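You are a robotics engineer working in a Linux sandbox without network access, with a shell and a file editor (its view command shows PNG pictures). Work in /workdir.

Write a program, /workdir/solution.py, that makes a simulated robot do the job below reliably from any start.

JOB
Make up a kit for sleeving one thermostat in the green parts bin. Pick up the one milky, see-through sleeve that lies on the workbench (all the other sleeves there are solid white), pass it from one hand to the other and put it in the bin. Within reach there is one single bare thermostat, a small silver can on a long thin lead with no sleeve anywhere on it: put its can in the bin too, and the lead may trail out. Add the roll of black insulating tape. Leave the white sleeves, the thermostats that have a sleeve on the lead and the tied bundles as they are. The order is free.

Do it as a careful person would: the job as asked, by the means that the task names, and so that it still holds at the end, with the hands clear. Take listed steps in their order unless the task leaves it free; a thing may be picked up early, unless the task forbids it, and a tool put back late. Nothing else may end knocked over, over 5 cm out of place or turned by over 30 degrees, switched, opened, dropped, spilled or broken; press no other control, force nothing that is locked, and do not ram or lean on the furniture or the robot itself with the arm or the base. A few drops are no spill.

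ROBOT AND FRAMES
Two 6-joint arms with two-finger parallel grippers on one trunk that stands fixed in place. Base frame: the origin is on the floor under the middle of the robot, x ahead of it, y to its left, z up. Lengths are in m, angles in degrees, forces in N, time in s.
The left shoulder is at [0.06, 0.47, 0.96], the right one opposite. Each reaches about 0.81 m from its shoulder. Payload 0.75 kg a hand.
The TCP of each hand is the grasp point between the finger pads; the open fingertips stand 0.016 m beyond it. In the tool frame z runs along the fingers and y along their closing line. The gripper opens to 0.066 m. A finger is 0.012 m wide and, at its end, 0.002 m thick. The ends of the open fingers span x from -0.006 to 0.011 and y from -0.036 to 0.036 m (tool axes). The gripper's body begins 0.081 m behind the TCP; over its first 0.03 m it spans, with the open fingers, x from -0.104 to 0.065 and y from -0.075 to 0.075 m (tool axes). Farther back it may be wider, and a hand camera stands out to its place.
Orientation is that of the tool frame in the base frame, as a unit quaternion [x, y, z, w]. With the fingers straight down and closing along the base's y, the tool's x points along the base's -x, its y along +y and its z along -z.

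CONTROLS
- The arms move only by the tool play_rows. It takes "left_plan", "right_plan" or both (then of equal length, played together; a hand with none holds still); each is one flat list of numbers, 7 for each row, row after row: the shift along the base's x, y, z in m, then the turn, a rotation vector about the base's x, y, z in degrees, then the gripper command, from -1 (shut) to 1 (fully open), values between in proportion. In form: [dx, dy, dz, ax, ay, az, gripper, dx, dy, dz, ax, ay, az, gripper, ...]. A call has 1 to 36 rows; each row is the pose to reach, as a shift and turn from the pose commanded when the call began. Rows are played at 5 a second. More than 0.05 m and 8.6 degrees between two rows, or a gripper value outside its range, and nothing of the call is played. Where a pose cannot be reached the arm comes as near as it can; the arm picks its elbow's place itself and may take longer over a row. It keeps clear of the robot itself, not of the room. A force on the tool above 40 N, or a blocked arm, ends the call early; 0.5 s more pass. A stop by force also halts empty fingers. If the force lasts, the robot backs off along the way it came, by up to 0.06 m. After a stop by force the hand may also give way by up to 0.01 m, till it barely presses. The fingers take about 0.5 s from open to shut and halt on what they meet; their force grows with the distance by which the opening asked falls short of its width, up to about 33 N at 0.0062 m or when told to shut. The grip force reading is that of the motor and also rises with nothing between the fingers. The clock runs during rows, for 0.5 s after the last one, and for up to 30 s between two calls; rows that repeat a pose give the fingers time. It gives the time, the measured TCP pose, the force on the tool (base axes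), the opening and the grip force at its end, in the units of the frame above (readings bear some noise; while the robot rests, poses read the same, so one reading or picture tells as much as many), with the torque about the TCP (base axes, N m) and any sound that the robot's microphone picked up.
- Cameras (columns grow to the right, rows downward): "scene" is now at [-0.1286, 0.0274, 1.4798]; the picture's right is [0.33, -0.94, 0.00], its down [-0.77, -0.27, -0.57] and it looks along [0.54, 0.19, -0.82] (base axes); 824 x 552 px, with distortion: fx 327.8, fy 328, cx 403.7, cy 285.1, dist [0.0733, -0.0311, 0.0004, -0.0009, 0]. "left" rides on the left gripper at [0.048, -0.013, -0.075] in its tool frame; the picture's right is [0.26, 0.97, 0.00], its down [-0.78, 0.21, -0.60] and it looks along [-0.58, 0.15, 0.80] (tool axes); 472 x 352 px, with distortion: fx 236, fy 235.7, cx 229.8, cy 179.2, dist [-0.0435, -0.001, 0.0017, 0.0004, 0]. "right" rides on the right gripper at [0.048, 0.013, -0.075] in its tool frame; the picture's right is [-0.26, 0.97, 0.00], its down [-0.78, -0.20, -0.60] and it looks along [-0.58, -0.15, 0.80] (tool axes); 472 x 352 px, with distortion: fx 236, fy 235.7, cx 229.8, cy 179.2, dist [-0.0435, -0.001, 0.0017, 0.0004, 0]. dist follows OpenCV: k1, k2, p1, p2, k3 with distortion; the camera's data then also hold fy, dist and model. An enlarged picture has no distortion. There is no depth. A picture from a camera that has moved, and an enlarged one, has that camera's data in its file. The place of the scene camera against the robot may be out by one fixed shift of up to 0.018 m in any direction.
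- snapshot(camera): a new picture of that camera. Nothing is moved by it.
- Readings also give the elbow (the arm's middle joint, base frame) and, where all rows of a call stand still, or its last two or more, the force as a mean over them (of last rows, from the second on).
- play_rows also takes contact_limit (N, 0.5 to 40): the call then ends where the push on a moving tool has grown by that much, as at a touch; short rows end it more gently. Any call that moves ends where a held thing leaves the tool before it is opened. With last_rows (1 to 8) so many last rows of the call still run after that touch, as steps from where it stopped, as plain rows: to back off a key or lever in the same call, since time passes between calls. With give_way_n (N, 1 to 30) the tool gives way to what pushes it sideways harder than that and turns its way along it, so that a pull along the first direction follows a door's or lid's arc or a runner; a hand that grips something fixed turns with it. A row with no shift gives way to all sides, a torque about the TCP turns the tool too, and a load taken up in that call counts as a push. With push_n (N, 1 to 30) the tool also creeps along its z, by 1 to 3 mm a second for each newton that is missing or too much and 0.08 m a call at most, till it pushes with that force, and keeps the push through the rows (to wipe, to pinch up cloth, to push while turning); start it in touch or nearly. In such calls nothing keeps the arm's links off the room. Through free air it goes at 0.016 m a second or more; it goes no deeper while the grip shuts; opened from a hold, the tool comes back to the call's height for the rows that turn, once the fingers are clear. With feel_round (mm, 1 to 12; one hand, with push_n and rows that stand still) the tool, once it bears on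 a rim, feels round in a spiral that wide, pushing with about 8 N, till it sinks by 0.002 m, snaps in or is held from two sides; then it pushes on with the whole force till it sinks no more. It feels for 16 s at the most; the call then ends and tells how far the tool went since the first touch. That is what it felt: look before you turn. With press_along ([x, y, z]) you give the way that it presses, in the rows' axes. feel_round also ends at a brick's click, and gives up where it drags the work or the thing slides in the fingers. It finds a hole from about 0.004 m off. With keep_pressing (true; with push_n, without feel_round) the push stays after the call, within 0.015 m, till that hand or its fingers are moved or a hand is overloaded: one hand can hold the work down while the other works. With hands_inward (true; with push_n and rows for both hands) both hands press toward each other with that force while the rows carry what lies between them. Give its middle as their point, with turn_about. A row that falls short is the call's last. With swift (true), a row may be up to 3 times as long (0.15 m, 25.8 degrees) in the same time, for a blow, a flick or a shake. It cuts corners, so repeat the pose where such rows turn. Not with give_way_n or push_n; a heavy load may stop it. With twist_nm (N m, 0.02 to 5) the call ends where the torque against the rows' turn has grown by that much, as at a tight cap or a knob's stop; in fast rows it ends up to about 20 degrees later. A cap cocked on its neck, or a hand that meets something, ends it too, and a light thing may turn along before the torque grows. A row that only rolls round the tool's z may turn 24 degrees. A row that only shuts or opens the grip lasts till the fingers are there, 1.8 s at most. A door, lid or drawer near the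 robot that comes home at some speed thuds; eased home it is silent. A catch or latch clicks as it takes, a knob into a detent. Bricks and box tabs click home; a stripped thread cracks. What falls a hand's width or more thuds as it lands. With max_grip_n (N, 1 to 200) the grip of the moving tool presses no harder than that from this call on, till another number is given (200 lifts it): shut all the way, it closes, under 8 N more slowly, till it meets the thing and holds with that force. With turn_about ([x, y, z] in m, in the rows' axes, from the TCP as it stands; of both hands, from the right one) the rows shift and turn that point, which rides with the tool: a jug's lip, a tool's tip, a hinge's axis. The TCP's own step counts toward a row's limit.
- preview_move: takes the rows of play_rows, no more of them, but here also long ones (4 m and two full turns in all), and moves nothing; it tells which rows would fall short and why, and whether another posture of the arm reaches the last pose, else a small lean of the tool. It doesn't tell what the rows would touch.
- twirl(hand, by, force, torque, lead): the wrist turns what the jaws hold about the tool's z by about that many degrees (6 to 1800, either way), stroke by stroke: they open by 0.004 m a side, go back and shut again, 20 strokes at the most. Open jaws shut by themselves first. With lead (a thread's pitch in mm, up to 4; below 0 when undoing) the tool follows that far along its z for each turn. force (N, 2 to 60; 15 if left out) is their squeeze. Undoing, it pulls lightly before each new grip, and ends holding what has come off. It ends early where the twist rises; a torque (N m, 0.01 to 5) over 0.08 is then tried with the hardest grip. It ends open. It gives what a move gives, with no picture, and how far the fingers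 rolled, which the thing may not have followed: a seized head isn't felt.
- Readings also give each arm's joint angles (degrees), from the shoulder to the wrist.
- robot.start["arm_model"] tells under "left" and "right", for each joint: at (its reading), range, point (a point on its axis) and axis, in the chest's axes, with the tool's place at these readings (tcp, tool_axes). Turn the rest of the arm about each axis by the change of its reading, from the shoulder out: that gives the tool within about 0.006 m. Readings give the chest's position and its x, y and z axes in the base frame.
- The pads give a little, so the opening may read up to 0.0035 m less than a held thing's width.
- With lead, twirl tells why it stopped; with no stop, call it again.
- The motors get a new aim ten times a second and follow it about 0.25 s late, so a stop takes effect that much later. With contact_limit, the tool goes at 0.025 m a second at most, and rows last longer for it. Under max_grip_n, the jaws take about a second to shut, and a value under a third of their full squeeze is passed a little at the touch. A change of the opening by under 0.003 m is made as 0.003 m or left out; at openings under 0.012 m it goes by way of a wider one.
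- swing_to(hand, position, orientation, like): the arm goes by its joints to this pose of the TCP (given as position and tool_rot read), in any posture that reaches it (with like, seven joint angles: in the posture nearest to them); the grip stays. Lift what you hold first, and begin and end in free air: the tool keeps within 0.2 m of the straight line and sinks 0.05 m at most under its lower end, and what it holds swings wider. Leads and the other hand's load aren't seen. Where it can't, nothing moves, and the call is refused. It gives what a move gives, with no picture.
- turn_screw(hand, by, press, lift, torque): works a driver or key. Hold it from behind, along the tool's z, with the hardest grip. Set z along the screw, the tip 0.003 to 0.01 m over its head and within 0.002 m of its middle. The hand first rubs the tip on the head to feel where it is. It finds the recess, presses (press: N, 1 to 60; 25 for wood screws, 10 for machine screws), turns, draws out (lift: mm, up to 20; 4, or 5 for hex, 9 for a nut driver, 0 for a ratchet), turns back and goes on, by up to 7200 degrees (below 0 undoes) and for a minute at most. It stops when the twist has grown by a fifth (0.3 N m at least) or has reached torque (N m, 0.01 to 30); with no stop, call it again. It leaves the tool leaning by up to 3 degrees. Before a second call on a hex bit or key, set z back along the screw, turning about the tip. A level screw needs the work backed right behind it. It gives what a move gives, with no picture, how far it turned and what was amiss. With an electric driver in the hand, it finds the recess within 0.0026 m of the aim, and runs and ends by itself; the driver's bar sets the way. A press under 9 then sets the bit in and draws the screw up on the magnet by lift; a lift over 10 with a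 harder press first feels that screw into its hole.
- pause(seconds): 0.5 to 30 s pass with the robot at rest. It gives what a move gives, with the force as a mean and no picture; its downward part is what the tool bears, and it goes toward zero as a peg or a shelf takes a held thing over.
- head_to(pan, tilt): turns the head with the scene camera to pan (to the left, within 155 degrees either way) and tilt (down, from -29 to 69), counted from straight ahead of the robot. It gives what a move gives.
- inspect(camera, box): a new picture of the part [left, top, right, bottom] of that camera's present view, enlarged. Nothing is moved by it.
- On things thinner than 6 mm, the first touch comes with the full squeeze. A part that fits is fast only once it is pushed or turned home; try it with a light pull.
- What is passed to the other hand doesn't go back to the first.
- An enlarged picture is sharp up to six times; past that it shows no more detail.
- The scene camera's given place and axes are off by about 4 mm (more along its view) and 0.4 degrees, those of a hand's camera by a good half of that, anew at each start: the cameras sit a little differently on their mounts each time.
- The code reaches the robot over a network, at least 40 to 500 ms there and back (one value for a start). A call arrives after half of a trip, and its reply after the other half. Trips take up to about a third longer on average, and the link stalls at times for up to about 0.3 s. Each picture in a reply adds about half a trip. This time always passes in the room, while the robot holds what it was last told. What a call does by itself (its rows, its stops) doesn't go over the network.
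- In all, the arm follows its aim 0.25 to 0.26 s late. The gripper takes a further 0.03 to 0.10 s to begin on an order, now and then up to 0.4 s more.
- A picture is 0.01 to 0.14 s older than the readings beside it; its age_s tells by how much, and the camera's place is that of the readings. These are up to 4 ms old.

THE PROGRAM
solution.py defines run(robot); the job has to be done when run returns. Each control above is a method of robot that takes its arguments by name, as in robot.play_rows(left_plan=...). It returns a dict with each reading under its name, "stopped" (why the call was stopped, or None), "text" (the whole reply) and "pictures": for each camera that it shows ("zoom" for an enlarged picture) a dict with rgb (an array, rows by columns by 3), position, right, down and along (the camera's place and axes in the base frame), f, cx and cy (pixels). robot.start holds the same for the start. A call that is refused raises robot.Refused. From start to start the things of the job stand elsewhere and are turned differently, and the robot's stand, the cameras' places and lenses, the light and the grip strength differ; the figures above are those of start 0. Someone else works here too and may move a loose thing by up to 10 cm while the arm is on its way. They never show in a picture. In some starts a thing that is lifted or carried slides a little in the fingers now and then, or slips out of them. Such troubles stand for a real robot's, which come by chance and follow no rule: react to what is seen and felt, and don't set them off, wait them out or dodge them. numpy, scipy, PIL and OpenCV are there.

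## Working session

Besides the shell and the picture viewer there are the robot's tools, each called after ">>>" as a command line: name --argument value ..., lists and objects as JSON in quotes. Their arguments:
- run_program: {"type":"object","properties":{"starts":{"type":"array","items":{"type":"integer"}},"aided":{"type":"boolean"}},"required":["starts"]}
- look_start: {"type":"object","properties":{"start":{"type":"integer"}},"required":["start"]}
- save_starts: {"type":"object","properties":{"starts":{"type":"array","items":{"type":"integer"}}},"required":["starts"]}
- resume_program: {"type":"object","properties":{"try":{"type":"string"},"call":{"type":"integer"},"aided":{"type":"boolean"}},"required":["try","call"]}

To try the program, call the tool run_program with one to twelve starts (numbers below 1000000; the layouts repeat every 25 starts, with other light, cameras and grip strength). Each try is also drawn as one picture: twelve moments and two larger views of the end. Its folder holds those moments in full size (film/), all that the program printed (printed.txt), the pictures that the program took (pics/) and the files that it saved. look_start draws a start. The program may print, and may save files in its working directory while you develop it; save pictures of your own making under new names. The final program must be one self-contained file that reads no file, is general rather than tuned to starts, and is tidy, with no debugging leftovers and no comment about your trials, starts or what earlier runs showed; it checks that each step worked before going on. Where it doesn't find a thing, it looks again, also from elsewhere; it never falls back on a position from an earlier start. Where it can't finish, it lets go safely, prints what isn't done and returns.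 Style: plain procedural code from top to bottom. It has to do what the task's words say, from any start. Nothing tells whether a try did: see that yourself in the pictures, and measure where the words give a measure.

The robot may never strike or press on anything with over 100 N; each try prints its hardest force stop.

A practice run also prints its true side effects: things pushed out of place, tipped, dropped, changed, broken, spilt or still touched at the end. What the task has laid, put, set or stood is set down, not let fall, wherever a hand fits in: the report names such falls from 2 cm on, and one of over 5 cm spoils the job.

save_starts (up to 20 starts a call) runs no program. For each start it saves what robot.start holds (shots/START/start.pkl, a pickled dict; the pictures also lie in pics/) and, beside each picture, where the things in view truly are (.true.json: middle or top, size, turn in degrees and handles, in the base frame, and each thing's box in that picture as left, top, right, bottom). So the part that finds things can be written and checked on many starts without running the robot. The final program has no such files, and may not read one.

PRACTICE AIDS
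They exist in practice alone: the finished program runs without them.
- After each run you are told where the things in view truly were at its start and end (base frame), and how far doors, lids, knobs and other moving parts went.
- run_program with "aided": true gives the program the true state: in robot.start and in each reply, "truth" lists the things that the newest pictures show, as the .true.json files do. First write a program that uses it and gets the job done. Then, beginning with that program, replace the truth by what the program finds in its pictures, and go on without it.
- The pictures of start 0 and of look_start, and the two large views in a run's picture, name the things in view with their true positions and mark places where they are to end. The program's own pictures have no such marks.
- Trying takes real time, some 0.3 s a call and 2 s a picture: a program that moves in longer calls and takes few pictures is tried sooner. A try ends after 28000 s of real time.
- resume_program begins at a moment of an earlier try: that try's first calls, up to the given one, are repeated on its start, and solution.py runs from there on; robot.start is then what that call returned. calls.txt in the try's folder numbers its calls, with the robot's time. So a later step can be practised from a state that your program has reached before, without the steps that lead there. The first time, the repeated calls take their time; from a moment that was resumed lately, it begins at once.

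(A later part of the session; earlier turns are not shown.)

```bash
cd /workdir && cat src/b_pics.py dev/devhooks.py dev/load.py build.py
```

```text
# ---------------------------------------------------------------- pictures

def as_view(picture):
    """A picture with its camera's data in the form that is used here."""
    axes = np.column_stack([picture["right"], picture["down"], picture["along"]])
    return {"rgb": np.asarray(picture["rgb"], np.float32),
            "place": np.array(picture["position"], float),
            "axes": Rotation.from_matrix(axes).as_matrix(),
            "focal": np.array([picture["f"], picture.get("fy", picture["f"])], float),
            "centre": np.array([picture["cx"], picture["cy"]], float),
            "dist": np.array(picture.get("dist", np.zeros(5)), float)}


def project(view, points):
    """Pixels of points; those far outside the field of view get -1000."""
    local = (np.asarray(points) - view["place"]) @ view["axes"]
    depth = np.maximum(local[..., 2], 1e-4)
    x, y = local[..., 0] / depth, local[..., 1] / depth
    k1, k2, p1, p2, k3 = view["dist"]
    square = np.minimum(x * x + y * y, 3.0)
    radial = 1 + square * (k1 + square * (k2 + square * k3))
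    pixels = np.stack([x * radial + 2 * p1 * x * y + p2 * (square + 2 * x * x),
                       y * radial + 2 * p2 * x * y + p1 * (square + 2 * y * y)], -1)
    return np.where(square[..., None] < 3.0, pixels * view["focal"] + view["centre"], -1000.0)


def rays(view, pixels):
    """Unit rays through pixels, in the camera's own axes."""
    if len(pixels) == 0:
        return np.zeros((0, 3))
    flat = (np.asarray(pixels, float) - view["centre"]) / view["focal"]
    flat = cv2.undistortPoints(flat.reshape(-1, 1, 2), np.eye(3), view["dist"]).reshape(-1, 2)
    return unit(np.column_stack([flat, np.ones(len(flat))]))


def sample(image, pixels):
    """Image values at pixels given as (column, row); zero outside."""
    pixels = np.asarray(pixels, np.float32)
    grid = pixels.reshape(-1, 1, 2) if pixels.ndim != 3 else pixels
    values = cv2.remap(image, grid[..., 0], grid[..., 1], cv2.INTER_LINEAR)
    return values.reshape(pixels.shape[:-1] + image.shape[2:])


def blur(image, sigma):
    return cv2.GaussianBlur(image.astype(np.float32), (0, 0), sigma)


def disc(size):
    return cv2.getStructuringElement(cv2.MORPH_ELLIPSE, (size, size))


def grow(mask, size):
    return cv2.dilate(mask.astype(np.uint8), disc(size)) > 0


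def cell_place(cells, height):
    """Places in the room of map cells given as (column, row)."""
    flat = MAP_CORNER - np.asarray(cells)[..., ::-1] * CELL
    return np.concatenate([flat, np.full(flat.shape[:-1] + (1,), height)], -1)


def place_cell(points):
    return ((MAP_CORNER - np.asarray(points)[..., :2]) / CELL)[..., ::-1]


def stitch(tiles):
    """Join enlarged pictures of one camera pose into one, with their exposures matched."""
    focal = tiles[0]["focal"]
    low = np.min([-t["centre"] / t["focal"] for t in tiles], 0) * focal
    high = np.max([(t["rgb"].shape[1::-1] - t["centre"]) / t["focal"] for t in tiles], 0) * focal
    size = tuple(int(n) for n in np.ceil(high - low))
    total, weight = np.zeros(size[::-1] + (3,), np.float32), np.zeros(size[::-1], np.float32)
    for tile in tiles:
        scale = focal / tile["focal"]
        matrix = np.column_stack([np.diag(scale), -low - scale * tile["centre"]])
        inside = np.pad(np.ones(np.subtract(tile["rgb"].shape[:2], 4), np.uint8), 2)
        share = cv2.warpAffine(cv2.distanceTransform(inside, cv2.DIST_L1, 3), matrix, size)
        glare = np.clip(tile["rgb"].min(2, keepdims=True) - 245, 0, 10) / 10
        rgb = cv2.warpAffine(tile["rgb"] * (1 + 0.2 * glare), matrix, size, flags=cv2.INTER_CUBIC)
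        both = (share > 1) & (weight > 1) & (rgb.min(2) > 40) & (rgb.max(2) < 200)
        if both.sum() > 200:
            rgb *= np.median(total[both] / weight[both, None] / rgb[both], 0)
        total += rgb * share[..., None]
        weight += share
    return dict(tiles[0], rgb=total / np.maximum(weight, 1e-6)[..., None], centre=-low, usable=weight > 0)


def green_share(rgb):
    """How much greener than red and blue a colour is, as a share of its green."""
    return (rgb[..., 1] - np.maximum(rgb[..., 0], rgb[..., 2])) / (rgb[..., 1] + 8)


def top_view(view, height):
    """The picture laid onto a level plane, and the cells in which it is of use."""
    cells = np.stack(np.meshgrid(np.arange(MAP_SHAPE[1]), np.arange(MAP_SHAPE[0])), -1)
    points = cell_place(cells, height)
    pixels = project(view, points)
    reach = np.linalg.norm(points - view["place"], axis=-1)
    footprint = reach ** 2 / max(view["place"][2] - height, 1e-3) / view["focal"][0]
    usable = (sample(view["usable"].astype(np.float32), pixels) > 0.99) & (footprint < 0.003)
    return sample(blur(view["rgb"], 0.6), pixels), usable


def relief(view):
    """Top view as brightness over that of the bare bench nearby, and where it holds."""
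    rgb, usable = top_view(view, BENCH + 0.0015)
    usable &= ~grow(green_share(blur(rgb, 1)) > 0.22, 5)
    grey = rgb.mean(2)
    if usable.sum() < 500:
        return np.zeros_like(grey), usable
    spread = blur(grey * usable, 8) / np.maximum(blur(usable, 8), 1e-3)
    filled = np.where(usable, grey, spread)
    plain = cv2.medianBlur(np.clip(filled, 0, 255).astype(np.uint8), 31)
    plain = np.clip(blur(plain, 3), 0.6 * np.median(grey[usable]), 1.35 * np.median(grey[usable]))
    return np.where(usable, grey / np.maximum(plain, 1) - 1, 0).astype(np.float32), usable


def centre_lines(bright, usable, sigma):
    """Cells on the middle of thin bright things, and the normals there."""
    smooth = blur(np.maximum(bright, 0), sigma)
    d_row, d_col = np.gradient(smooth)
    row_row, row_col = np.gradient(d_row)
    col_col = np.gradient(d_col, axis=1)
    mean, split = (row_row + col_col) / 2, np.hypot((col_col - row_row) / 2, row_col)
    across, along = mean - split, mean + split
    rows, cols = np.nonzero((across * sigma ** 2 < -0.06) & (np.abs(along) < -0.4 * across)
                            & ~grow(~usable, 7))
    angle = np.arctan2(2 * row_col[rows, cols], (col_col - row_row)[rows, cols]) / 2 + np.pi / 2
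    normals = np.column_stack([np.cos(angle), np.sin(angle)])
    offset = -(d_col[rows, cols] * normals[:, 0] + d_row[rows, cols] * normals[:, 1]) / across[rows, cols]
    on_line = np.abs(offset) < 0.55
    return (np.column_stack([cols, rows]) + offset[:, None] * normals)[on_line], normals[on_line]


# ---------------------------------------------------------------- the bin

def bin_outline_rays(view):
    """Rays through the outline of the bin's green."""
    rgb = blur(view["rgb"], 0.8)
    share = green_share(rgb)
    green = cv2.morphologyEx(((share > 0.25) & view["usable"]).astype(np.uint8), cv2.MORPH_OPEN, disc(3))
    green = cv2.morphologyEx(green, cv2.MORPH_CLOSE, disc(5))
    outlines = cv2.findContours(green, cv2.RETR_EXTERNAL, cv2.CHAIN_APPROX_NONE)[0]
    areas = [cv2.contourArea(outline) for outline in outlines]
    outlines = [o[:, 0] for o, area in zip(outlines, areas) if area > max(0.2 * max(areas), 300)]
    if not outlines:
        return np.zeros((0, 3))
    pixels = np.vstack(outlines)
    pixels = pixels[~grow(np.pad(~view["usable"], 1, constant_values=True), 13)[pixels[:, 1] + 1, pixels[:, 0] + 1]]
    pixels = pixels[::max(1, len(pixels) // 300)]
    if len(pixels) == 0:
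        return np.zeros((0, 3))
    d_row, d_col = np.gradient(blur(green, 2))
    outward = -unit(np.column_stack([d_col[pixels[:, 1], pixels[:, 0]], d_row[pixels[:, 1], pixels[:, 0]]]))
    steps = np.arange(-4, 4.1, 0.5)
    excess = rgb[..., 1] - (rgb[..., 0] + rgb[..., 2]) / 2
    profile = sample(excess, pixels[:, None] + steps[:, None] * outward[:, None])
    fall = np.maximum(-np.diff(profile, axis=1), 0) ** 3 + 1e-6
    offset = fall @ (steps[1:] - 0.25) / fall.sum(1)
    return rays(view, pixels + offset[:, None] * outward)


def bin_hull():
    """Corners, edges and the faces beside each edge of the bin's outside, in its own frame."""
    points = []
    for height, inset in ((0.001, 0.002), (BIN_HEIGHT, 0.0)):
        x, y = BIN_LENGTH / 2 - inset, BIN_WIDTH / 2 - inset
        points += corners([-x, x], [0.004 - y, y - 0.004], [height]) + corners([0.004 - x, x - 0.004], [-y, y], [height])
    points = np.array(points)
    hull = ConvexHull(points)
    edges = [(*np.delete(face, k), i, j) for i, face in enumerate(hull.simplices)
             for k, j in enumerate(hull.neighbors[i])
             if i < j and hull.equations[i, :3] @ hull.equations[j, :3] < 0.99999]
    return points, np.array(edges), hull.equations


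BIN_HULL = bin_hull()


def outline_miss(eye, directions, bin_pose):
    """Angle (rad) by which rays from the eye pass outside the bin's outline."""
    points, edges, faces = BIN_HULL
    eye = (eye - bin_pose[0]) @ bin_pose[1]
    seen = faces[:, :3] @ eye + faces[:, 3] > 0
    edges = edges[seen[edges[:, 2]] != seen[edges[:, 3]]]
    if len(edges) == 0:
        return np.full(len(directions), -1.0)
    normals = unit(np.cross(points[edges[:, 0]] - eye, points[edges[:, 1]] - eye))
    normals *= np.sign(normals @ (eye - points.mean(0)))[:, None]
    return (directions @ bin_pose[1] @ normals.T).max(1)


def find_bin(view, lift=None):
    """The bin's pose, and the lift by which the camera is higher than told; None if it isn't seen."""
    directions = bin_outline_rays(view) @ view["axes"].T
    if len(directions) < 100:
        return None
    middle = directions.mean(0)
    guess = view["place"] + middle * (BENCH + BIN_HEIGHT / 2 - view["place"][2]) / middle[2]
    usual, leeway = (0.0, 0.02) if lift is None else (lift, 0.00002)

    def pose_of(x):
        return np.array([x[0], x[1], BENCH]), turn([0, 0, x[2]])

    def misses(x):
        eye = view["place"] + (usual + x[3] * leeway) * UP
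        return np.append(outline_miss(eye, directions, pose_of(x)) * 1000, x[3])

    scale = [0.01, 0.01, 3, 0.5]
    fits = [least_squares(misses, [guess[0], guess[1], yaw, 0], loss="soft_l1", x_scale=scale)
            for yaw in (-45, 0, 45)]
    best = least_squares(misses, min(fits, key=lambda fit: fit.cost).x, loss="cauchy", x_scale=scale).x
    if np.mean(np.abs(misses(best)) < 2) < 0.55:
        return None
    return pose_of(best), usual + best[3] * leeway
import pickle, time
NOTES = open("notes.txt", "w")
VIEWS = []
def note(*items):
    def fmt(x):
        if isinstance(x, np.ndarray): return np.array2string(x, precision=3 if np.abs(x).max() < 1.0 else 1, suppress_small=True, max_line_width=200)
        if isinstance(x, (float, np.floating)): return "%.4g" % x
        return str(x)
    print(*[fmt(x) for x in items], file=NOTES, flush=True)
def keep_view(job, hand, placed):
    tool, v = placed
    ch = job["chart"]
    im = v["rgb"][..., ::-1].astype("u1").copy(); im[~v["usable"], 0] = 110
    for u in project(v, cell_place(ch["cells"][::3], BENCH + .0015)): cv2.circle(im, tuple(int(n) for n in u.round()), 0, (0, 0, 255))
    P = BIN_HULL[0] @ ch["bin"][1].T + ch["bin"][0]
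    for a, b, _, _ in BIN_HULL[1]:
        for u in project(v, np.linspace(P[a], P[b], 30)): cv2.circle(im, tuple(int(n) for n in u.round()), 0, (0, 255, 255))
    VIEWS.append(hand)
    cv2.imwrite("look%02d.jpg" % len(VIEWS), im)
    pickle.dump(dict(v, rgb=cv2.imencode(".png", v["rgb"].astype("u1"))[1], usable=np.packbits(v["usable"]), tool=tool, hand=hand, bin=ch["bin"]), open("view%02d.pkl" % len(VIEWS), "wb"))
    note("   -> look%02d" % len(VIEWS), tool[0])
def peek(job, point, name, focal=1700):
    v = zoom_on(job, np.asarray(point), focal)
    cv2.imwrite(name + ".jpg", v["rgb"][..., ::-1].astype("u1"))
def keep_raw(job, hand, name):
    VIEWS.append(hand)
    cv2.imwrite("look%02d_%s.jpg" % (len(VIEWS), name), job["robot"].snapshot(camera=hand)["pictures"][hand]["rgb"][..., ::-1])

def keep_floor(before, after, changed):
    VIEWS.append("floor")
    ims = [np.clip(np.exp(p[0]) * [60, 120, 60] * p[1][..., None], 0, 255)[::-1, ::-1, ::-1] for p in (before, after)]
    ims.append(np.dstack([changed[::-1, ::-1] * 255.] * 3))
    cv2.imwrite("look%02d_floor.jpg" % len(VIEWS), np.hstack(ims).astype("u1"))

def keep_chart(job):
    VIEWS.append("chart")
    ch = job["chart"]
    cv2.imwrite("look%02d_chart.jpg" % len(VIEWS), np.clip(top_view(ch["view"], BENCH)[0][200:, 100:750, ::-1], 0, 255).astype("u1"))
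    v = ch["view"]
    pickle.dump(dict(v, rgb=cv2.imencode(".png", np.clip(v["rgb"] * 200, 0, 65535).astype("u2") >> 7 << 7)[1], lift=ch["lift"], usable=np.packbits(v["usable"]), errors={h: job[h]["error"] for h in SIDE}), open("chart%02d.pkl" % len(VIEWS), "wb"))
    note("chart -> %02d" % len(VIEWS), ch["bin"][0], turn_vector(ch["bin"][1])[2], ch["lift"])
import glob,pickle,time,json,sys,os
for f in sorted(glob.glob('/workdir/src/[a-y]_*.py')): exec(compile(open(f).read(),f,'exec'))
np.set_printoptions(precision=3,suppress=True,linewidth=200)
def note(*a): print(*[np.round(x,3) if isinstance(x,(float,np.ndarray,np.floating)) else x for x in a])
def fake_job(f):
    D=pickle.load(open(f,'rb'))
    ch=make_chart(stitch([as_view(p) for p in D['tiles']]))
    off=ch['bin'][0]-D['b']-[.58,-.02,.78]
    job={'chart':ch,'reading':{'left_opening':0.,'right_opening':0.}}
    for h in SIDE: job[h]={'error':np.r_[np.zeros(6),off,np.zeros(3)],'load':np.zeros((0,3))}
    return job
LOGS=['runs/006_start0/log.pkl']+['runs/007_start%d/log.pkl'%n for n in (10,14,11,3)]

def load_view(f):
    v=pickle.load(open(f,'rb')); rgb=cv2.imdecode(v['rgb'],-1)
    v['rgb']=rgb.astype(np.float32)/(200 if rgb.dtype==np.uint16 else 1)
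    v['usable']=np.unpackbits(v['usable'])[:rgb.shape[0]*rgb.shape[1]].reshape(rgb.shape[:2])>0
    return v
def load_chart(f):
    v=load_view(f); return make_chart(dict(v,place=v['place']-v['lift']*UP),v['lift'])
def keep_floor(*a): pass
import glob,sys,re
final='final' in sys.argv
parts=[open(f).read() for f in sorted(glob.glob('src/[a-y]_*.py'))]
main=[a for a in sys.argv[1:] if a.endswith('.py')] or ['src/z_run.py']
text=''.join(parts)+('' if final else '\n\n'+open('dev/devhooks.py').read())+open(main[0]).read()
if final: text=''.join(l for l in text.splitlines(True) if '# DEV' not in l)
open('solution.py','w').write(text)
compile(text,'solution.py','exec'); print(len(text.splitlines()),'lines')
```

```bash
cd /workdir && ls runs/018_start11 | tr '\n' ' '; echo; grep -v "^move\|^travel" runs/018_start11/notes.txt | tail -60
```

```text
calls.txt chart01.pkl chart12.pkl chart24.pkl chart30.pkl chart36.pkl film film.png look01_chart.jpg look02.jpg look03.jpg look04.jpg look05.jpg look06.jpg look07.jpg look08.jpg look09_at_grasp.jpg look10.jpg look11_in_bin.jpg look12_chart.jpg look13.jpg look14_floor.jpg look15.jpg look16.jpg look17_at_grasp.jpg look18.jpg look19.jpg look20_pass.jpg look21.jpg look22.jpg look23.jpg look24_chart.jpg look25.jpg look26.jpg look27_at_grasp.jpg look28.jpg look29_in_bin.jpg look30_chart.jpg look31.jpg look32_floor.jpg look33.jpg look34.jpg look35_at_grasp.jpg look36_chart.jpg look37.jpg look38.jpg look39_at_grasp.jpg look40.jpg look41_in_bin.jpg look42.jpg look43_floor.jpg notes.txt pics printed.txt solution.py view02.pkl view03.pkl view04.pkl view05.pkl view06.pkl view07.pkl view08.pkl view10.pkl view13.pkl view15.pkl view16.pkl view18.pkl view19.pkl view21.pkl view22.pkl view23.pkl view25.pkl view26.pkl view28.pkl view31.pkl view33.pkl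 view34.pkl view37.pkl view38.pkl view40.pkl view42.pkl 
chart -> 24 [ 0.591 -0.11   0.78 ] 0.2052 0.00282
sleeve? [0.456 0.025 0.782] 0.7561 [ 0.029 -0.127] [0. 0.]
===== milky sleeve 1 293.3
sleeve? [0.456 0.025 0.782] 0.7561 [ 0.029 -0.127] [0. 0.]
grasp right [  1 -44  -6] 0.01687 0 0
grip right 298.1 0.02 0.0203 0.1 None
look right True [-3.4 -1.6 -2.2] [-0.086  0.374  0.291] [1.  1.4 1.7] 208/213 153/153
   -> look25 [0.42  0.024 0.856]
sleeve evidence 36 1 0 [0. 0.]
look right True [ 0.378 -0.865  0.02 ] [ 0.124 -0.199  0.26 ] [1.2 0.9 1.6] 150/160 51/51
   -> look26 [0.453 0.019 0.827]
sleeve evidence 33 0.9492 0.0303 [0. 0.]
grip right 314.6 0 0.0035 27.7 None
placing right 0.01686 [ -63.9  -29.9   27.5    2.9  -17.5 -102.3] low -4 mean 19
look right True [ 3.1  0.3 -0.3] [-0.2 -1.7  0.8] [2.9 1.8 2.4] 60/106 214/214
   -> look28 [ 0.497 -0.168  0.953]
grip right 334.8 0.0155 0.0155 0.1 None
chart -> 30 [ 0.591 -0.11   0.78 ] 0.2278 0.00282
grip right 349.3 0.066 0.0659 0 None
peep 9.579e-05 [-39.8  -0.1 288.4  16.5  -3.1 184.4]
look right True [-1.2  3.8 -0. ] [ 0.265  0.867 -0.39 ] [2.5 0.6 0.8] 344/571 211/211
   -> look31 [ 0.525 -0.101  0.983]
area 3366 True
===== bare thermostat 0 360.1
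[0.649 0.072 0.78 ] ahead 1.00 around 0.03 281 thin 0.90 share 0.68 score 149
grasp left [  0 -24  -6] 1.08 0.1739 0
grasp left [  0 -36   0] 0.007979 0 0
drawing [-0.184  0.006  0.   ] 0.04093 0 [-0.084  0.175  0.009]
grip left 371.7 0.05 0.0506 0 None
look left True [-2.7 -3.2 -0.8] [-0.213  0.59   0.162] [2.  1.6 0.6] 643/676 89/89
   -> look33 [0.572 0.085 0.867]
can seen 0.6136 [1. 1. 0.]
look left True [-0.729 -0.81   0.038] [0.096 0.224 0.132] [2.2 1.5 0.5] 395/411 64/64
   -> look34 [0.597 0.081 0.833]
can seen 0.6702 [0. 1. 0.]
grip left 386.2 0 0.029 27.8 None
grip left 396 0.044 0.0438 0.1 None
chart -> 36 [ 0.591 -0.11   0.78 ] 0.2115 0.00282
[0.46 0.08 0.78] ahead 1.00 around 0.04 478 thin 0.97 share 0.73 score 171
===== bare thermostat 1 405.5
[0.46 0.08 0.78] ahead 1.00 around 0.04 478 thin 0.97 share 0.73 score 171
grasp left [ 0 -8  0] 0.00174 0 0
grip left 410 0.024 0.0238 0 None
look left True [-0.9  1.   2. ] [ 0.716 -0.683 -0.203] [1.2 1.1 1.4] 618/725 125/125
   -> look37 [0.496 0.069 0.882]
lead evidence 20 [0.8 0.9 0.9 1.  0.9 0.9 1.  0.9 0.9 0.9 0.9 1.  0.9 1.  0.9 0.9 0.9 0.8 0.9 0.8]
look left True [-0.21  -0.035  0.485] [-0.007  0.056  0.232] [1.2 1.  1.5] 363/426 107/107
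   -> look38 [0.504 0.063 0.844]
lead evidence 20 [1.  1.  1.  1.  1.  1.  1.  1.  1.  1.  1.  1.  1.  1.  0.8 0.8 0.9 0.9 1.  1. ]
grip left 424.4 0 0 26.1 None
can seen 0.06656 [ 4. -4.  6.]
placing left 0.02562 [-84.7  -6.7  82.2  37.6 -34.6 -85.1] low 13 mean 21
look left True [-0.8  1.6 -2.7] [0.555 0.68  0.074] [1.5 2.4 1.7] 15/98 158/158
   -> look40 [ 0.484 -0.089  0.987]
grip left 443.3 0.012 0.012 0 None
grip right 464.5 0.066 0.0659 0 None
peep 0.0002093 [-40.1   0.2 293.6   0.3  16.9 -76. ]
look right True [-0.9 -3.1 -0.1] [-0.539  0.167 -0.441] [2.7 1.3 2. ] 0/185 191/191
   -> look42 [ 0.549 -0.14   0.989]
area 3875 True
```

```bash
cd /workdir && cd runs/018_start11 && python3 ../../dev/sheet.py 3 620 look38.jpg look39_at_grasp.jpg look40.jpg look41_in_bin.jpg look42.jpg look43_floor.jpg; ls ../../view; cat ../../dev/sheet.py; tail -22 notes.txt; ls pics | tail -20
```

```text
a.png
b.png
g0.png
g1.png
g2.png
g3.png
g4.png
import sys,cv2,numpy as np,glob
fs=[f for a in sys.argv[3:] for f in sorted(glob.glob(a))];cols=int(sys.argv[1]);w=int(sys.argv[2])
ims=[]
for f in fs:
    im=cv2.imread(f);h=int(w*0.7);s=min(w/im.shape[1],h/im.shape[0]);im=cv2.resize(im,None,fx=s,fy=s,interpolation=cv2.INTER_AREA if s<1 else cv2.INTER_CUBIC)
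    c=np.zeros((h,w,3),'u1');c[:im.shape[0],:im.shape[1]]=im[:h,:w];cv2.putText(c,f.split('/')[1][4:]+' '+f.split('/')[-1][:-4],(4,14),0,.45,(0,255,255));ims.append(c)
while len(ims)%cols: ims.append(ims[0]*0)
cv2.imwrite('view/a.png',np.vstack([np.hstack(ims[i:i+cols]) for i in range(0,len(ims),cols)]))
lead evidence 20 [1.  1.  1.  1.  1.  1.  1.  1.  1.  1.  1.  1.  1.  1.  0.8 0.8 0.9 0.9 1.  1. ]
move left 422.6 [-1.3  1.   1.1] [ 0.265  0.258 -0.031] 0.0238 True F 20
grip left 424.4 0 0 26.1 None
move left 427.2 [-0.   1.6 -5.3] [0.467 0.644 0.257] 0 False F 31
can seen 0.06656 [ 4. -4.  6.]
placing left 0.02562 [-84.7  -6.7  82.2  37.6 -34.6 -85.1] low 13 mean 21
travel left 0.22 0.018
move left 436.8 [-2.5 -1.3 -1.1] [-0.206  0.265  0.207] 0 False F 6
look left True [-0.8  1.6 -2.7] [0.555 0.68  0.074] [1.5 2.4 1.7] 15/98 158/158
   -> look40 [ 0.484 -0.089  0.987]
move left 441.8 [-1.7 -1.9  1.7] [-0.235 -0.327 -0.459] 0 False F 19
grip left 443.3 0.012 0.012 0 None
move left 446.6 [-0.9  1.6 -6.5] [0.415 0.058 0.476] 0.012 False F 31
move left 453.9 [1.5 0.6 3.3] [-0.115 -0.115  0.   ] 0.012 False F 12
grip right 464.5 0.066 0.0659 0 None
peep 0.0002093 [-40.1   0.2 293.6   0.3  16.9 -76. ]
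travel right 0 0.018
move right 470.6 [ 0.  -0.9  1.7] [ 0.644 -0.12  -0.098] 0.0659 False F 21
look right True [-0.9 -3.1 -0.1] [-0.539  0.167 -0.441] [2.7 1.3 2. ] 0/185 191/191
   -> look42 [ 0.549 -0.14   0.989]
area 3875 True
move right 476.1 [-1.5 -2.5 -0.1] [-0.688  0.229 -0.229] 0.0659 False F 14
249_zoom.json
249_zoom.png
250_zoom.json
250_zoom.png
251_zoom.json
251_zoom.png
252_zoom.json
252_zoom.png
254_scene.json
254_scene.png
255_zoom.json
255_zoom.png
256_zoom.json
256_zoom.png
257_zoom.json
257_zoom.png
258_zoom.json
258_zoom.png
261_right.json
261_right.pngTraceback (most recent call last):
  File "/workdir/runs/018_start11/../../dev/sheet.py", line 6, in <module>
    c=np.zeros((h,w,3),'u1');c[:im.shape[0],:im.shape[1]]=im[:h,:w];cv2.putText(c,f.split('/')[1][4:]+' '+f.split('/')[-1][:-4],(4,14),0,.45,(0,255,255));ims.append(c)
                                                                                  ~~~~~~~~~~~~^^^
IndexError: list index out of range
```

```bash
cd /workdir && R=runs/018_start11; python3 dev/sheet.py 3 620 $R/look38.jpg $R/look39_at_grasp.jpg $R/look40.jpg $R/look41_in_bin.jpg $R/look42.jpg $R/look43_floor.jpg
```

```text
(no output)
```

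View /workdir/view/a.png

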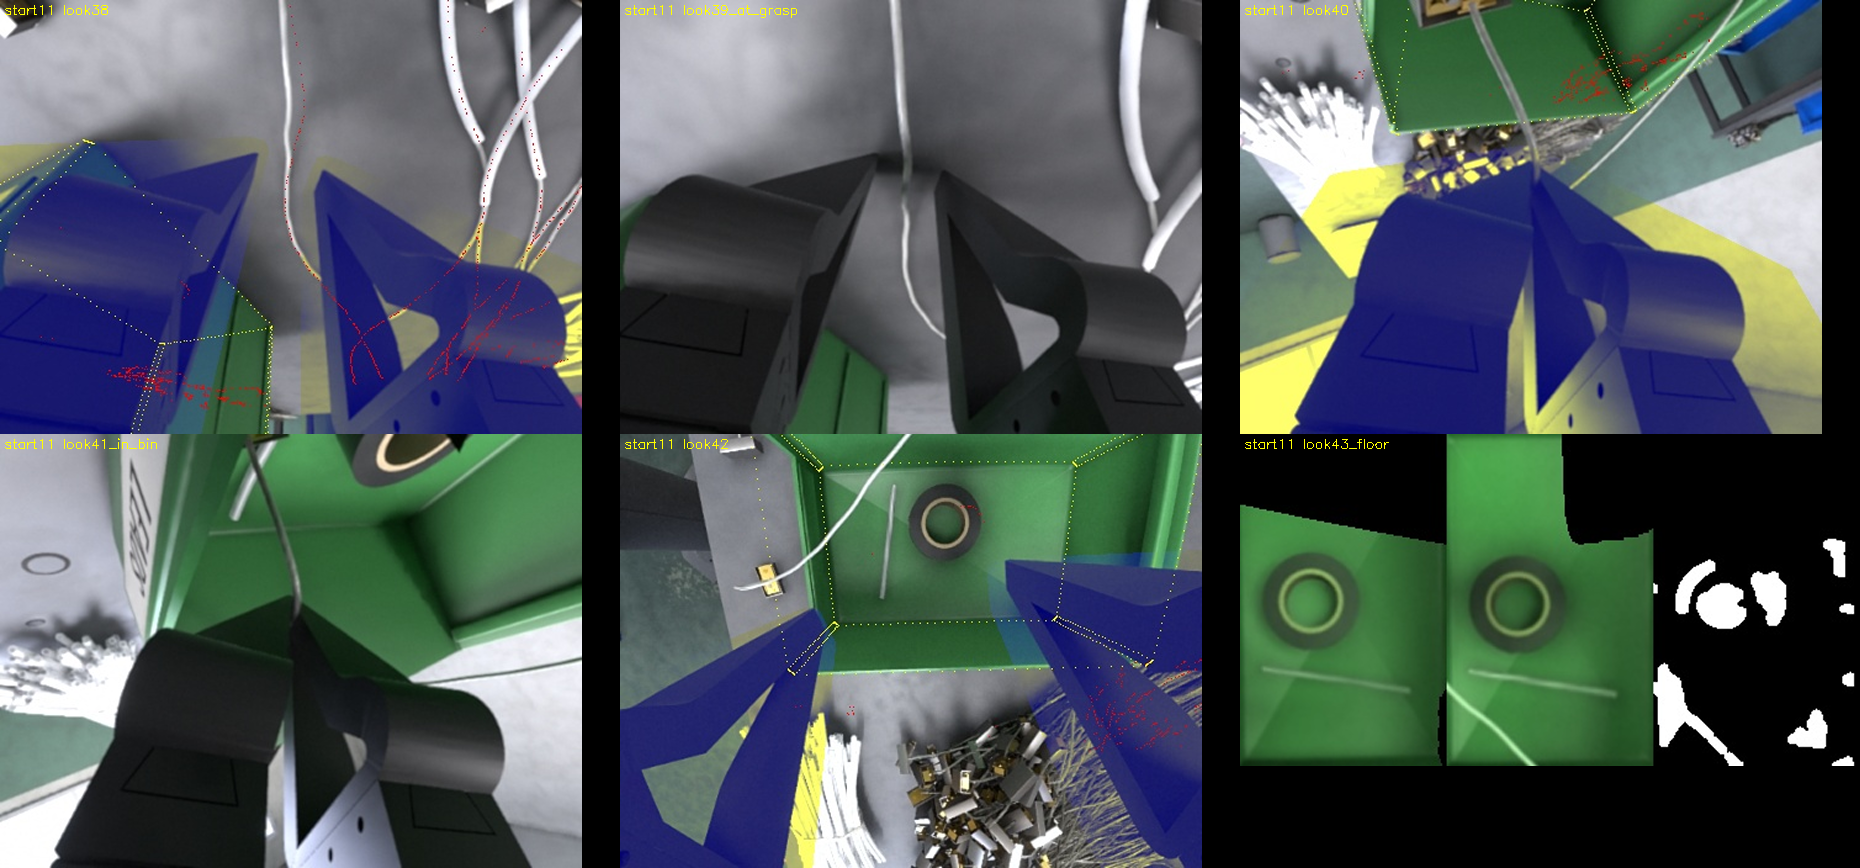

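```bash
cd /workdir && ls runs/018_start11/film; for s in 5 7 14 4 8; do echo == $s; grep -A8 "can seen 0\.[0-3]" runs/018_start$s/notes.txt | grep -v "^travel" | head -12; ls runs/018_start$s/*in_bin*; done
```

```text
00_0s.png
01_22s.png
02_50s.png
03_97s.png
04_126s.png
05_163s.png
06_208s.png
07_234s.png
08_263s.png
09_327s.png
10_417s.png
11_476s.png
== 5
can seen 0.09504 [0. 5. 6.]
placing left 0.0171 [-71.5 -13.5  83.2  34.2 -23.7 -63.1] low 9 mean 17
move left 332.9 [2.1 1.2 6.4] [-0.235 -0.5    0.617] 0 False F 10
look left True [ 2.6 -1.9 -0.4] [-0.136  0.018 -0.131] [1.4 1.8 1.3] 17/79 209/209
   -> look33 [ 0.6 -0.   1. ]
move left 338.5 [-0.3 -1.5 -2.7] [ 0.011 -0.213  0.057] 0 False F 7
grip left 340.7 0.012 0.012 0.2 None
move left 344.4 [-1.7 -0.2 -8.1] [ 0.994  0.625 -0.426] 0.012 False F 9
runs/018_start5/look11_in_bin.jpg
runs/018_start5/look22_in_bin.jpg
runs/018_start5/look34_in_bin.jpg
== 7
can seen 0.07456 [4. 2. 6.]
placing left 0.006367 [-57.2  -1.4  54.3  22.5  -5.5 -52.3] low -5 mean 3
move left 260.1 [0.182 0.455 0.007] [ 0.266  0.085 -0.02 ] 0 False F 34
look left True [ 0.9 -1.9 -0.9] [-0.183  0.232  0.042] [1.7 1.2 1.1] 110/147 153/153
   -> look30 [0.513 0.07  0.979]
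move left 265.1 [-1.6  0.4  2.1] [-0.083 -0.288 -0.239] 0 False F 8
grip left 266.8 0.012 0.012 0.1 None
move left 270.7 [-1.4 -1.  -1.2] [ 0.059  0.086 -0.398] 0.012 False F 30
runs/018_start7/look11_in_bin.jpg
runs/018_start7/look23_in_bin.jpg
runs/018_start7/look31_in_bin.jpg
== 14
can seen 0.05545 [1. 4. 6.]
placing left 0.008771 [-62.4 -31.4  69.8  32.9 -32.6 -63. ] low -4 mean 4
move left 280.8 [-0.8  0.8  5.4] [-0.245 -0.084  0.331] 0 False F 22
look left True [ 0.4 -2.1  2.8] [-0.37   0.125  0.014] [1.5 1.7 1.2] 0/123 414/414
   -> look33 [ 0.5 -0.1  1. ]
move left 285.6 [ 0.2 -1.3 -3.8] [-0.062 -0.163 -0.072] 0 False F 15
grip left 287.4 0.012 0.0119 0 None
move left 291.2 [-1.7 -0.3 -6.8] [ 0.377  0.251 -0.183] 0.0119 False F 22
runs/018_start14/look11_in_bin.jpg
runs/018_start14/look22_in_bin.jpg
runs/018_start14/look34_in_bin.jpg
== 4
can seen 0.07423 [-3. -2.  6.]
placing left 0.01709 [-56.8 -35.8  81.6  30.2 -27.3 -56.9] low 9 mean 17
move left 287 [0.6 3.1 4. ] [-0.292 -0.009  0.443] 0 False F 26
look left True [ 0.7 -2.1  1.3] [-0.19  -0.018 -0.087] [2.3 1.6 1.1] 15/76 213/213
   -> look34 [ 0.501 -0.023  0.999]
move left 291.8 [ 1.   1.4 -2.4] [-0.045 -0.036  0.266] 0 False F 8
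grip left 293.3 0.012 0.0121 0 None
move left 296.7 [ 1.4  2.  -5.4] [ 0.443 -0.006  0.222] 0.0121 False F 30
runs/018_start4/look11_in_bin.jpg
runs/018_start4/look23_in_bin.jpg
runs/018_start4/look35_in_bin.jpg
== 8
can seen 0.06816 [-2. -4.  0.]
placing left 0.01705 [-64.9 -33.7  81.   26.5 -27.8 -57.9] low 9 mean 17
move left 295.9 [ 1.6 -0.6  4.4] [-0.478 -0.466  0.221] 0 False F 29
look left True [ 0.213 -0.28  -0.239] [ 0.023  0.158 -0.025] [1.6 2.  1.4] 0/57 342/342
   -> look33 [ 0.506 -0.044  0.997]
move left 300.7 [-1.3  0.5 -4.5] [ 0.364  0.175 -0.129] 0 False F 9
grip left 302.7 0.012 0.012 0 None
move left 305.9 [-0.5 -0.4 -2.3] [ 0.128 -0.08   0.126] 0.012 False F 33
runs/018_start8/look11_in_bin.jpg
runs/018_start8/look22_in_bin.jpg
runs/018_start8/look34_in_bin.jpg
```

```bash
cd /workdir && R=runs/018_start; python3 dev/sheet.py 4 470 ${R}5/look33.jpg ${R}5/look34_in_bin.jpg ${R}7/look30.jpg ${R}7/look31_in_bin.jpg ${R}14/look33.jpg ${R}14/look34_in_bin.jpg ${R}4/look34.jpg ${R}4/look35_in_bin.jpg ${R}8/look33.jpg ${R}8/look34_in_bin.jpg ${R}11/look40.jpg ${R}11/look41_in_bin.jpg
```

```text
(no output)
```

View /workdir/view/a.png

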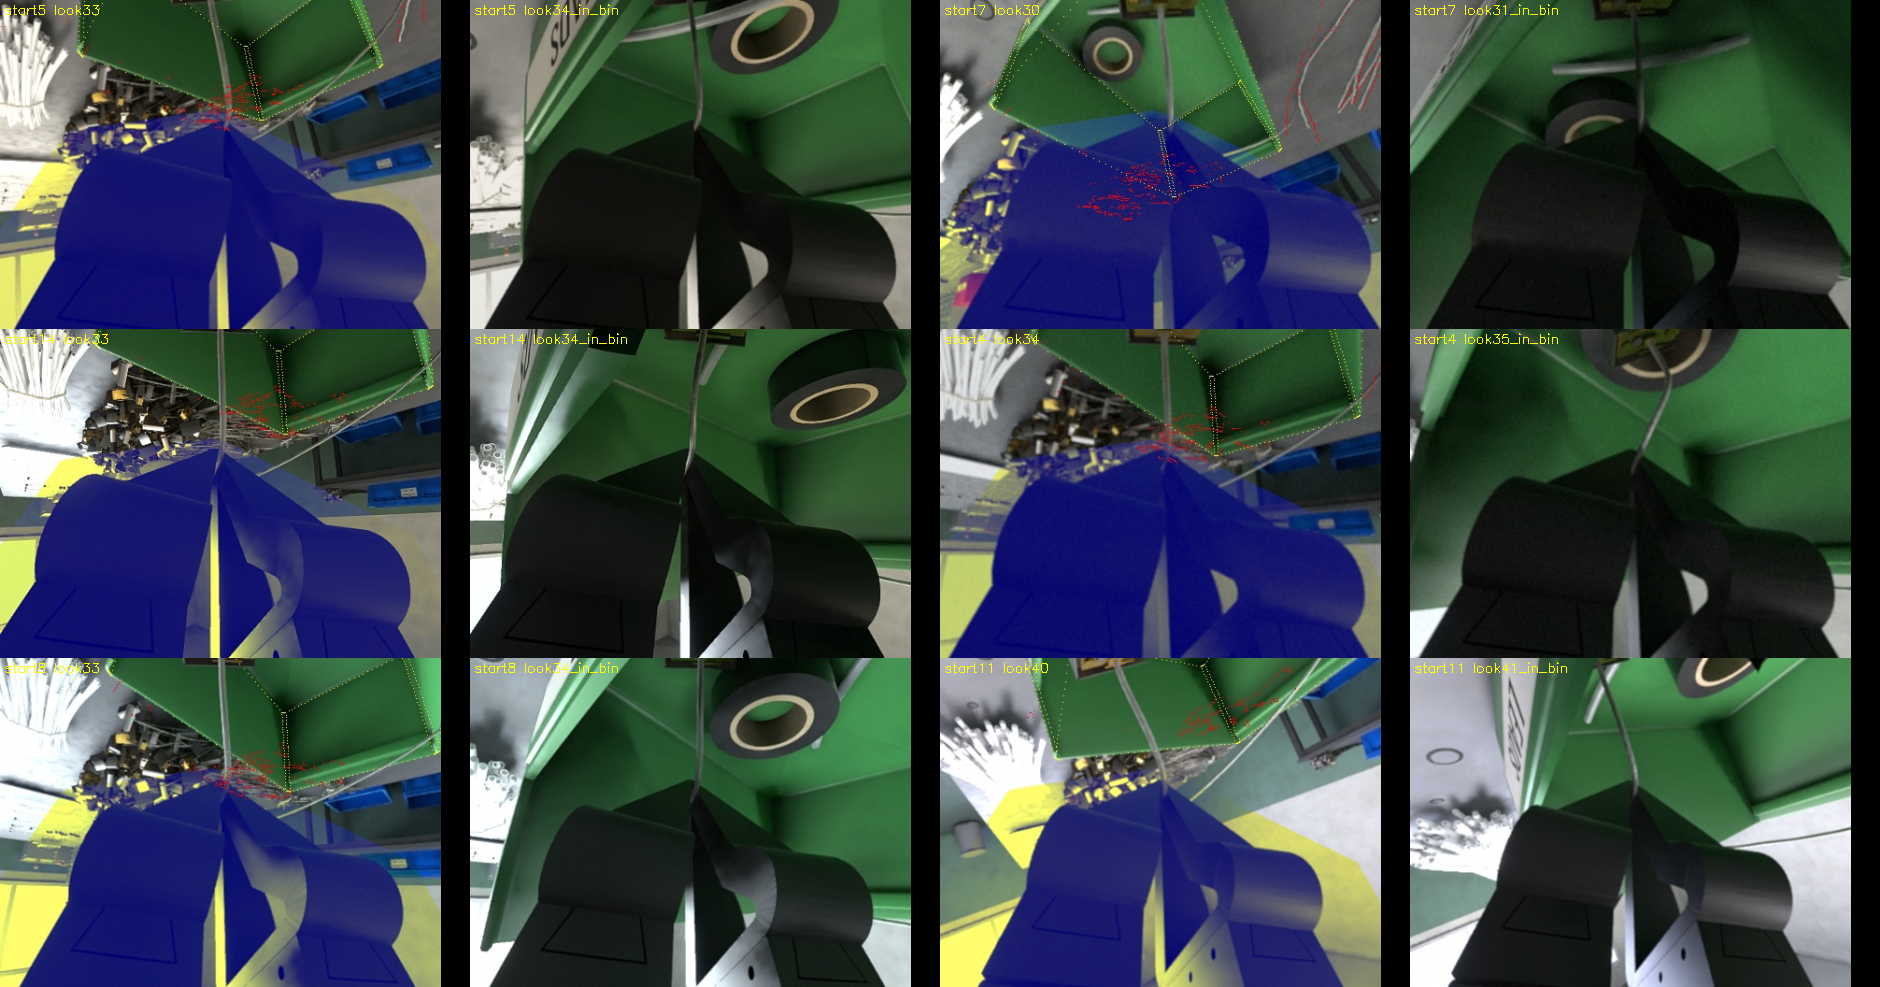

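```bash
cd /workdir && tail -32 runs/018_start11/calls.txt | cut -c1-150; cat dev/x3.py | head -40
```

```text
196 422.6 s play_rows
197 422.8 s snapshot
198 424.4 s play_rows
199 427.2 s play_rows
200 427.4 s inspect
201 436.8 s play_rows
202 436.9 s snapshot
203 441.8 s play_rows
204 441.9 s snapshot
205 443.3 s play_rows
206 446.6 s play_rows
207 453.9 s play_rows
208 454.1 s inspect
209 454.3 s inspect
210 454.6 s inspect
211 454.9 s inspect
212 457.1 s head_to
213 457.3 s snapshot
214 457.5 s inspect
215 457.8 s inspect
216 458.1 s inspect
217 458.4 s inspect
218 461.0 s head_to
219 461.2 s snapshot
220 461.5 s inspect
221 461.8 s inspect
222 462.0 s inspect
223 462.3 s inspect
224 464.5 s play_rows
225 470.6 s play_rows
226 470.8 s snapshot
227 476.1 s play_rows


# ---------------------------------------------------------------- the job

# Each thing's finder and fetcher, and how broad (m) it is at least. The thermostat
# comes last, so that no hand has to work beside its trailing lead.
KIT = {"tape": (find_tape, fetch_tape, 0.007),
       "milky sleeve": (find_sleeve, fetch_sleeve, 0.003),
       "bare thermostat": (find_thermostat, fetch_thermostat, 0.006)}


def new_job(robot):
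    job = {"robot": robot, "reading": robot.start, "head": None, "overview": None, "chart": None,
           "contents": [], "passed": False, "done": []}
    for hand in SIDE:
        job[hand] = {"grip": 1.0, "load": NO_LOAD, "rest": None,
                     "error": np.zeros(12), "doubt": np.diag(FIRST_DOUBT ** 2)}
        take_bearings(job, hand)
    return job



def where(job, name, tag):
    t = [t for t in job["robot"].snapshot(camera="scene").get("truth", []) + job["robot"].snapshot(camera="left").get("truth", []) if t["name"] == name]
    tool = tool_now(job, "left")
    off = job["chart"]["bin"][0] - job["bin0"]
    if t: note("TRUTH", tag, "tool", (tool[0] - off) * 1000, "z", tool[1][:, 2], "can-tcp", (np.array(t[0]["centre"]) + off - tool[0]) * 1000, "in tool", (np.array(t[0]["centre"]) + off - tool[0]) @ tool[1] * 1000, t[0]["foot_top_z"], job["reading"]["left_ft_force"])
    else: note("TRUTH", tag, None)

def run(robot):
    job = new_job(robot)
    survey(job); calibrate(job, "left")
    job["bin0"] = np.array([[t["centre"] for t in robot.snapshot(camera="scene")["truth"] if t["name"] == "green parts bin"][0]][0]) * [1, 1, 0] + [0, 0, BENCH]
    middle, axes, size, lead = find_thermostat(job["chart"])
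    points = middle + np.array(corners(*np.outer(size, [-0.5, 0.5]))) @ axes.T
    eye = job["chart"]["view"]["place"]
    clutter = clutter_map(job, np.vstack([on_plane(eye, points - eye, BENCH), points, lead[:50:3]]), 0.008)
    grasp = choose_grasp(job, "left", np.array([middle, middle]), np.array([axes[:, 1], -axes[:, 1]]), 0.004, size[1] + 0.02, clutter, 52)[0]
    take(job, "left", grasp, size[1] + 0.02, points, lambda v: True)
    rest = grasp[0] + [-0.165, -0.005, 0], grasp[1]
```

```bash
cd /workdir && cp solution.py dev/keep_018.py && cat > solution.py <<'EOF'
import numpy as np, cv2
def show(robot, tag):
    r = robot.inspect(camera="scene", box=[400, 170, 600, 304])
    cv2.imwrite(tag + ".jpg", r["pictures"]["zoom"]["rgb"][..., ::-1])
    t = r.get("truth", []) + robot.snapshot(camera="left").get("truth", [])
    print(tag, [(x["name"][:12], x["centre"], x.get("foot_top_z")) for x in t if "bare" in x["name"] or "bin" in x["name"]][:2], r.get("left_position"))
def run(robot):
    print(robot.start["left_position"])
    show(robot, "a_low")
    g = 2 * 0.012 / 0.066 - 1
    robot.play_rows(left_plan=[0, 0, 0, 0, 0, 0, g] * 3)
    show(robot, "b_open")
    for k in range(3):
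        robot.play_rows(left_plan=[0, 0, 0.015, 0, 0, 0, g, 0, 0, 0.03, 0, 0, 0, g])
        show(robot, "c_up%d" % k)
EOF
```

```text
(no output)
```

>>> resume_program --try "018_start11" --call 203 --aided true

```text
start 11: the program ran to its end; ended at 449 s after 14 calls; force stops 0; side effects: lead is still touched; picture: runs/019_start11/film.png
truly, at the start (base frame, m): milky sleeve middle [0.524, 0.04, 0.782], turned -90.0 degrees; green parts bin middle [0.58, -0.12, 0.842], turned -90.0 degrees; thermostat middle [0.617, 0.064, 0.789], turned -104.0 degrees; insulating tape middle [0.466, 0.048, 0.789], turned -96.0 degrees; lead wire middle [0.39, 0.203, 0.782]; half-fitted sleeve middle [0.382, 0.213, 0.782], turned 84.0 degrees; half-sleeved thermostat middle [0.402, -0.029, 0.789], turned 4.0 degrees; sleeved thermostat middle [0.438, 0.127, 0.789], turned -102.0 degrees; sleeved thermostat middle [0.472, 0.143, 0.789], turned -82.0 degrees; sleeved thermostat middle [0.463, 0.186, 0.789], turned -76.0 degrees; sleeved thermostat middle [0.451, 0.23, 0.789], turned -90.0 degrees; fitted sleeve middle [0.491, 0.125, 0.785], turned 5.0 degrees; sleeved thermostat middle [0.489, 0.172, 0.789], turned -130.0 degrees; fitted sleeve middle [0.526, 0.153, 0.785], turned 12.0 degrees; wide sleeve bundle middle [0.428, -0.428, 0.809], turned -90.0 degrees; fitted sleeve middle [0.517, 0.19, 0.785], turned 0.0 degrees
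truly, at the end (base frame, m): milky sleeve middle [0.524, -0.115, 0.79], turned 81.0 degrees; green parts bin middle [0.58, -0.12, 0.842], turned -90.0 degrees; thermostat middle [0.497, -0.124, 0.865], turned -148.0 degrees; insulating tape middle [0.575, -0.1, 0.793], turned -99.0 degrees; lead wire middle [0.602, -0.063, 0.896]; half-sleeved thermostat middle [0.402, -0.029, 0.789], turned 4.0 degrees; fitted sleeve middle [0.491, 0.125, 0.785], turned 5.0 degrees; sleeved thermostat middle [0.438, 0.127, 0.789], turned -102.0 degrees; thermostat bundle middle [0.79, -0.304, 0.837], turned -90.0 degrees; sleeved thermostat middle [0.472, 0.143, 0.789], turned -82.0 degrees; lead wire middle [0.697, 0.074, 0.783]; wide sleeve bundle middle [0.428, -0.428, 0.809], turned -90.0 degrees; lead wire middle [0.67, 0.127, 0.782]; sleeved thermostat middle [0.463, 0.186, 0.789], turned -76.0 degrees; lead wire middle [0.672, 0.16, 0.782]; lead wire middle [0.692, 0.16, 0.782]
[0.5044, -0.1264, 0.8618]
a_low [('green parts ', [0.58, -0.12, 0.842], [0.78, 0.905]), ('green parts ', [0.58, -0.12, 0.842], [0.78, 0.905])] None
b_open [('green parts ', [0.58, -0.12, 0.842], [0.78, 0.905]), ('green parts ', [0.58, -0.12, 0.842], [0.78, 0.905])] None
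c_up0 [('green parts ', [0.58, -0.12, 0.842], [0.78, 0.905]), ('green parts ', [0.58, -0.12, 0.842], [0.78, 0.905])] None
c_up1 [('green parts ', [0.58, -0.12, 0.842], [0.78, 0.905]), ('green parts ', [0.58, -0.12, 0.842], [0.78, 0.905])] None
c_up2 [('green parts ', [0.58, -0.12, 0.842], [0.78, 0.905]), ('green parts ', [0.58, -0.12, 0.842], [0.78, 0.905])] None
```

```bash
cd /workdir && R=runs/019_start11; ls $R/pics; python3 dev/sheet.py 3 620 "$R/a_low.jpg" "$R/b_open.jpg" "$R/c_up*.jpg"; cp view/a.png view/b.png; python3 dev/sheet.py 3 620 "$R/pics/*left.png"
```

```text
242_zoom.json
242_zoom.png
243_left.json
243_left.png
245_zoom.json
245_zoom.png
246_left.json
246_left.png
248_zoom.json
248_zoom.png
249_left.json
249_left.png
251_zoom.json
251_zoom.png
252_left.json
252_left.png
254_zoom.json
254_zoom.png
255_left.json
255_left.png
```

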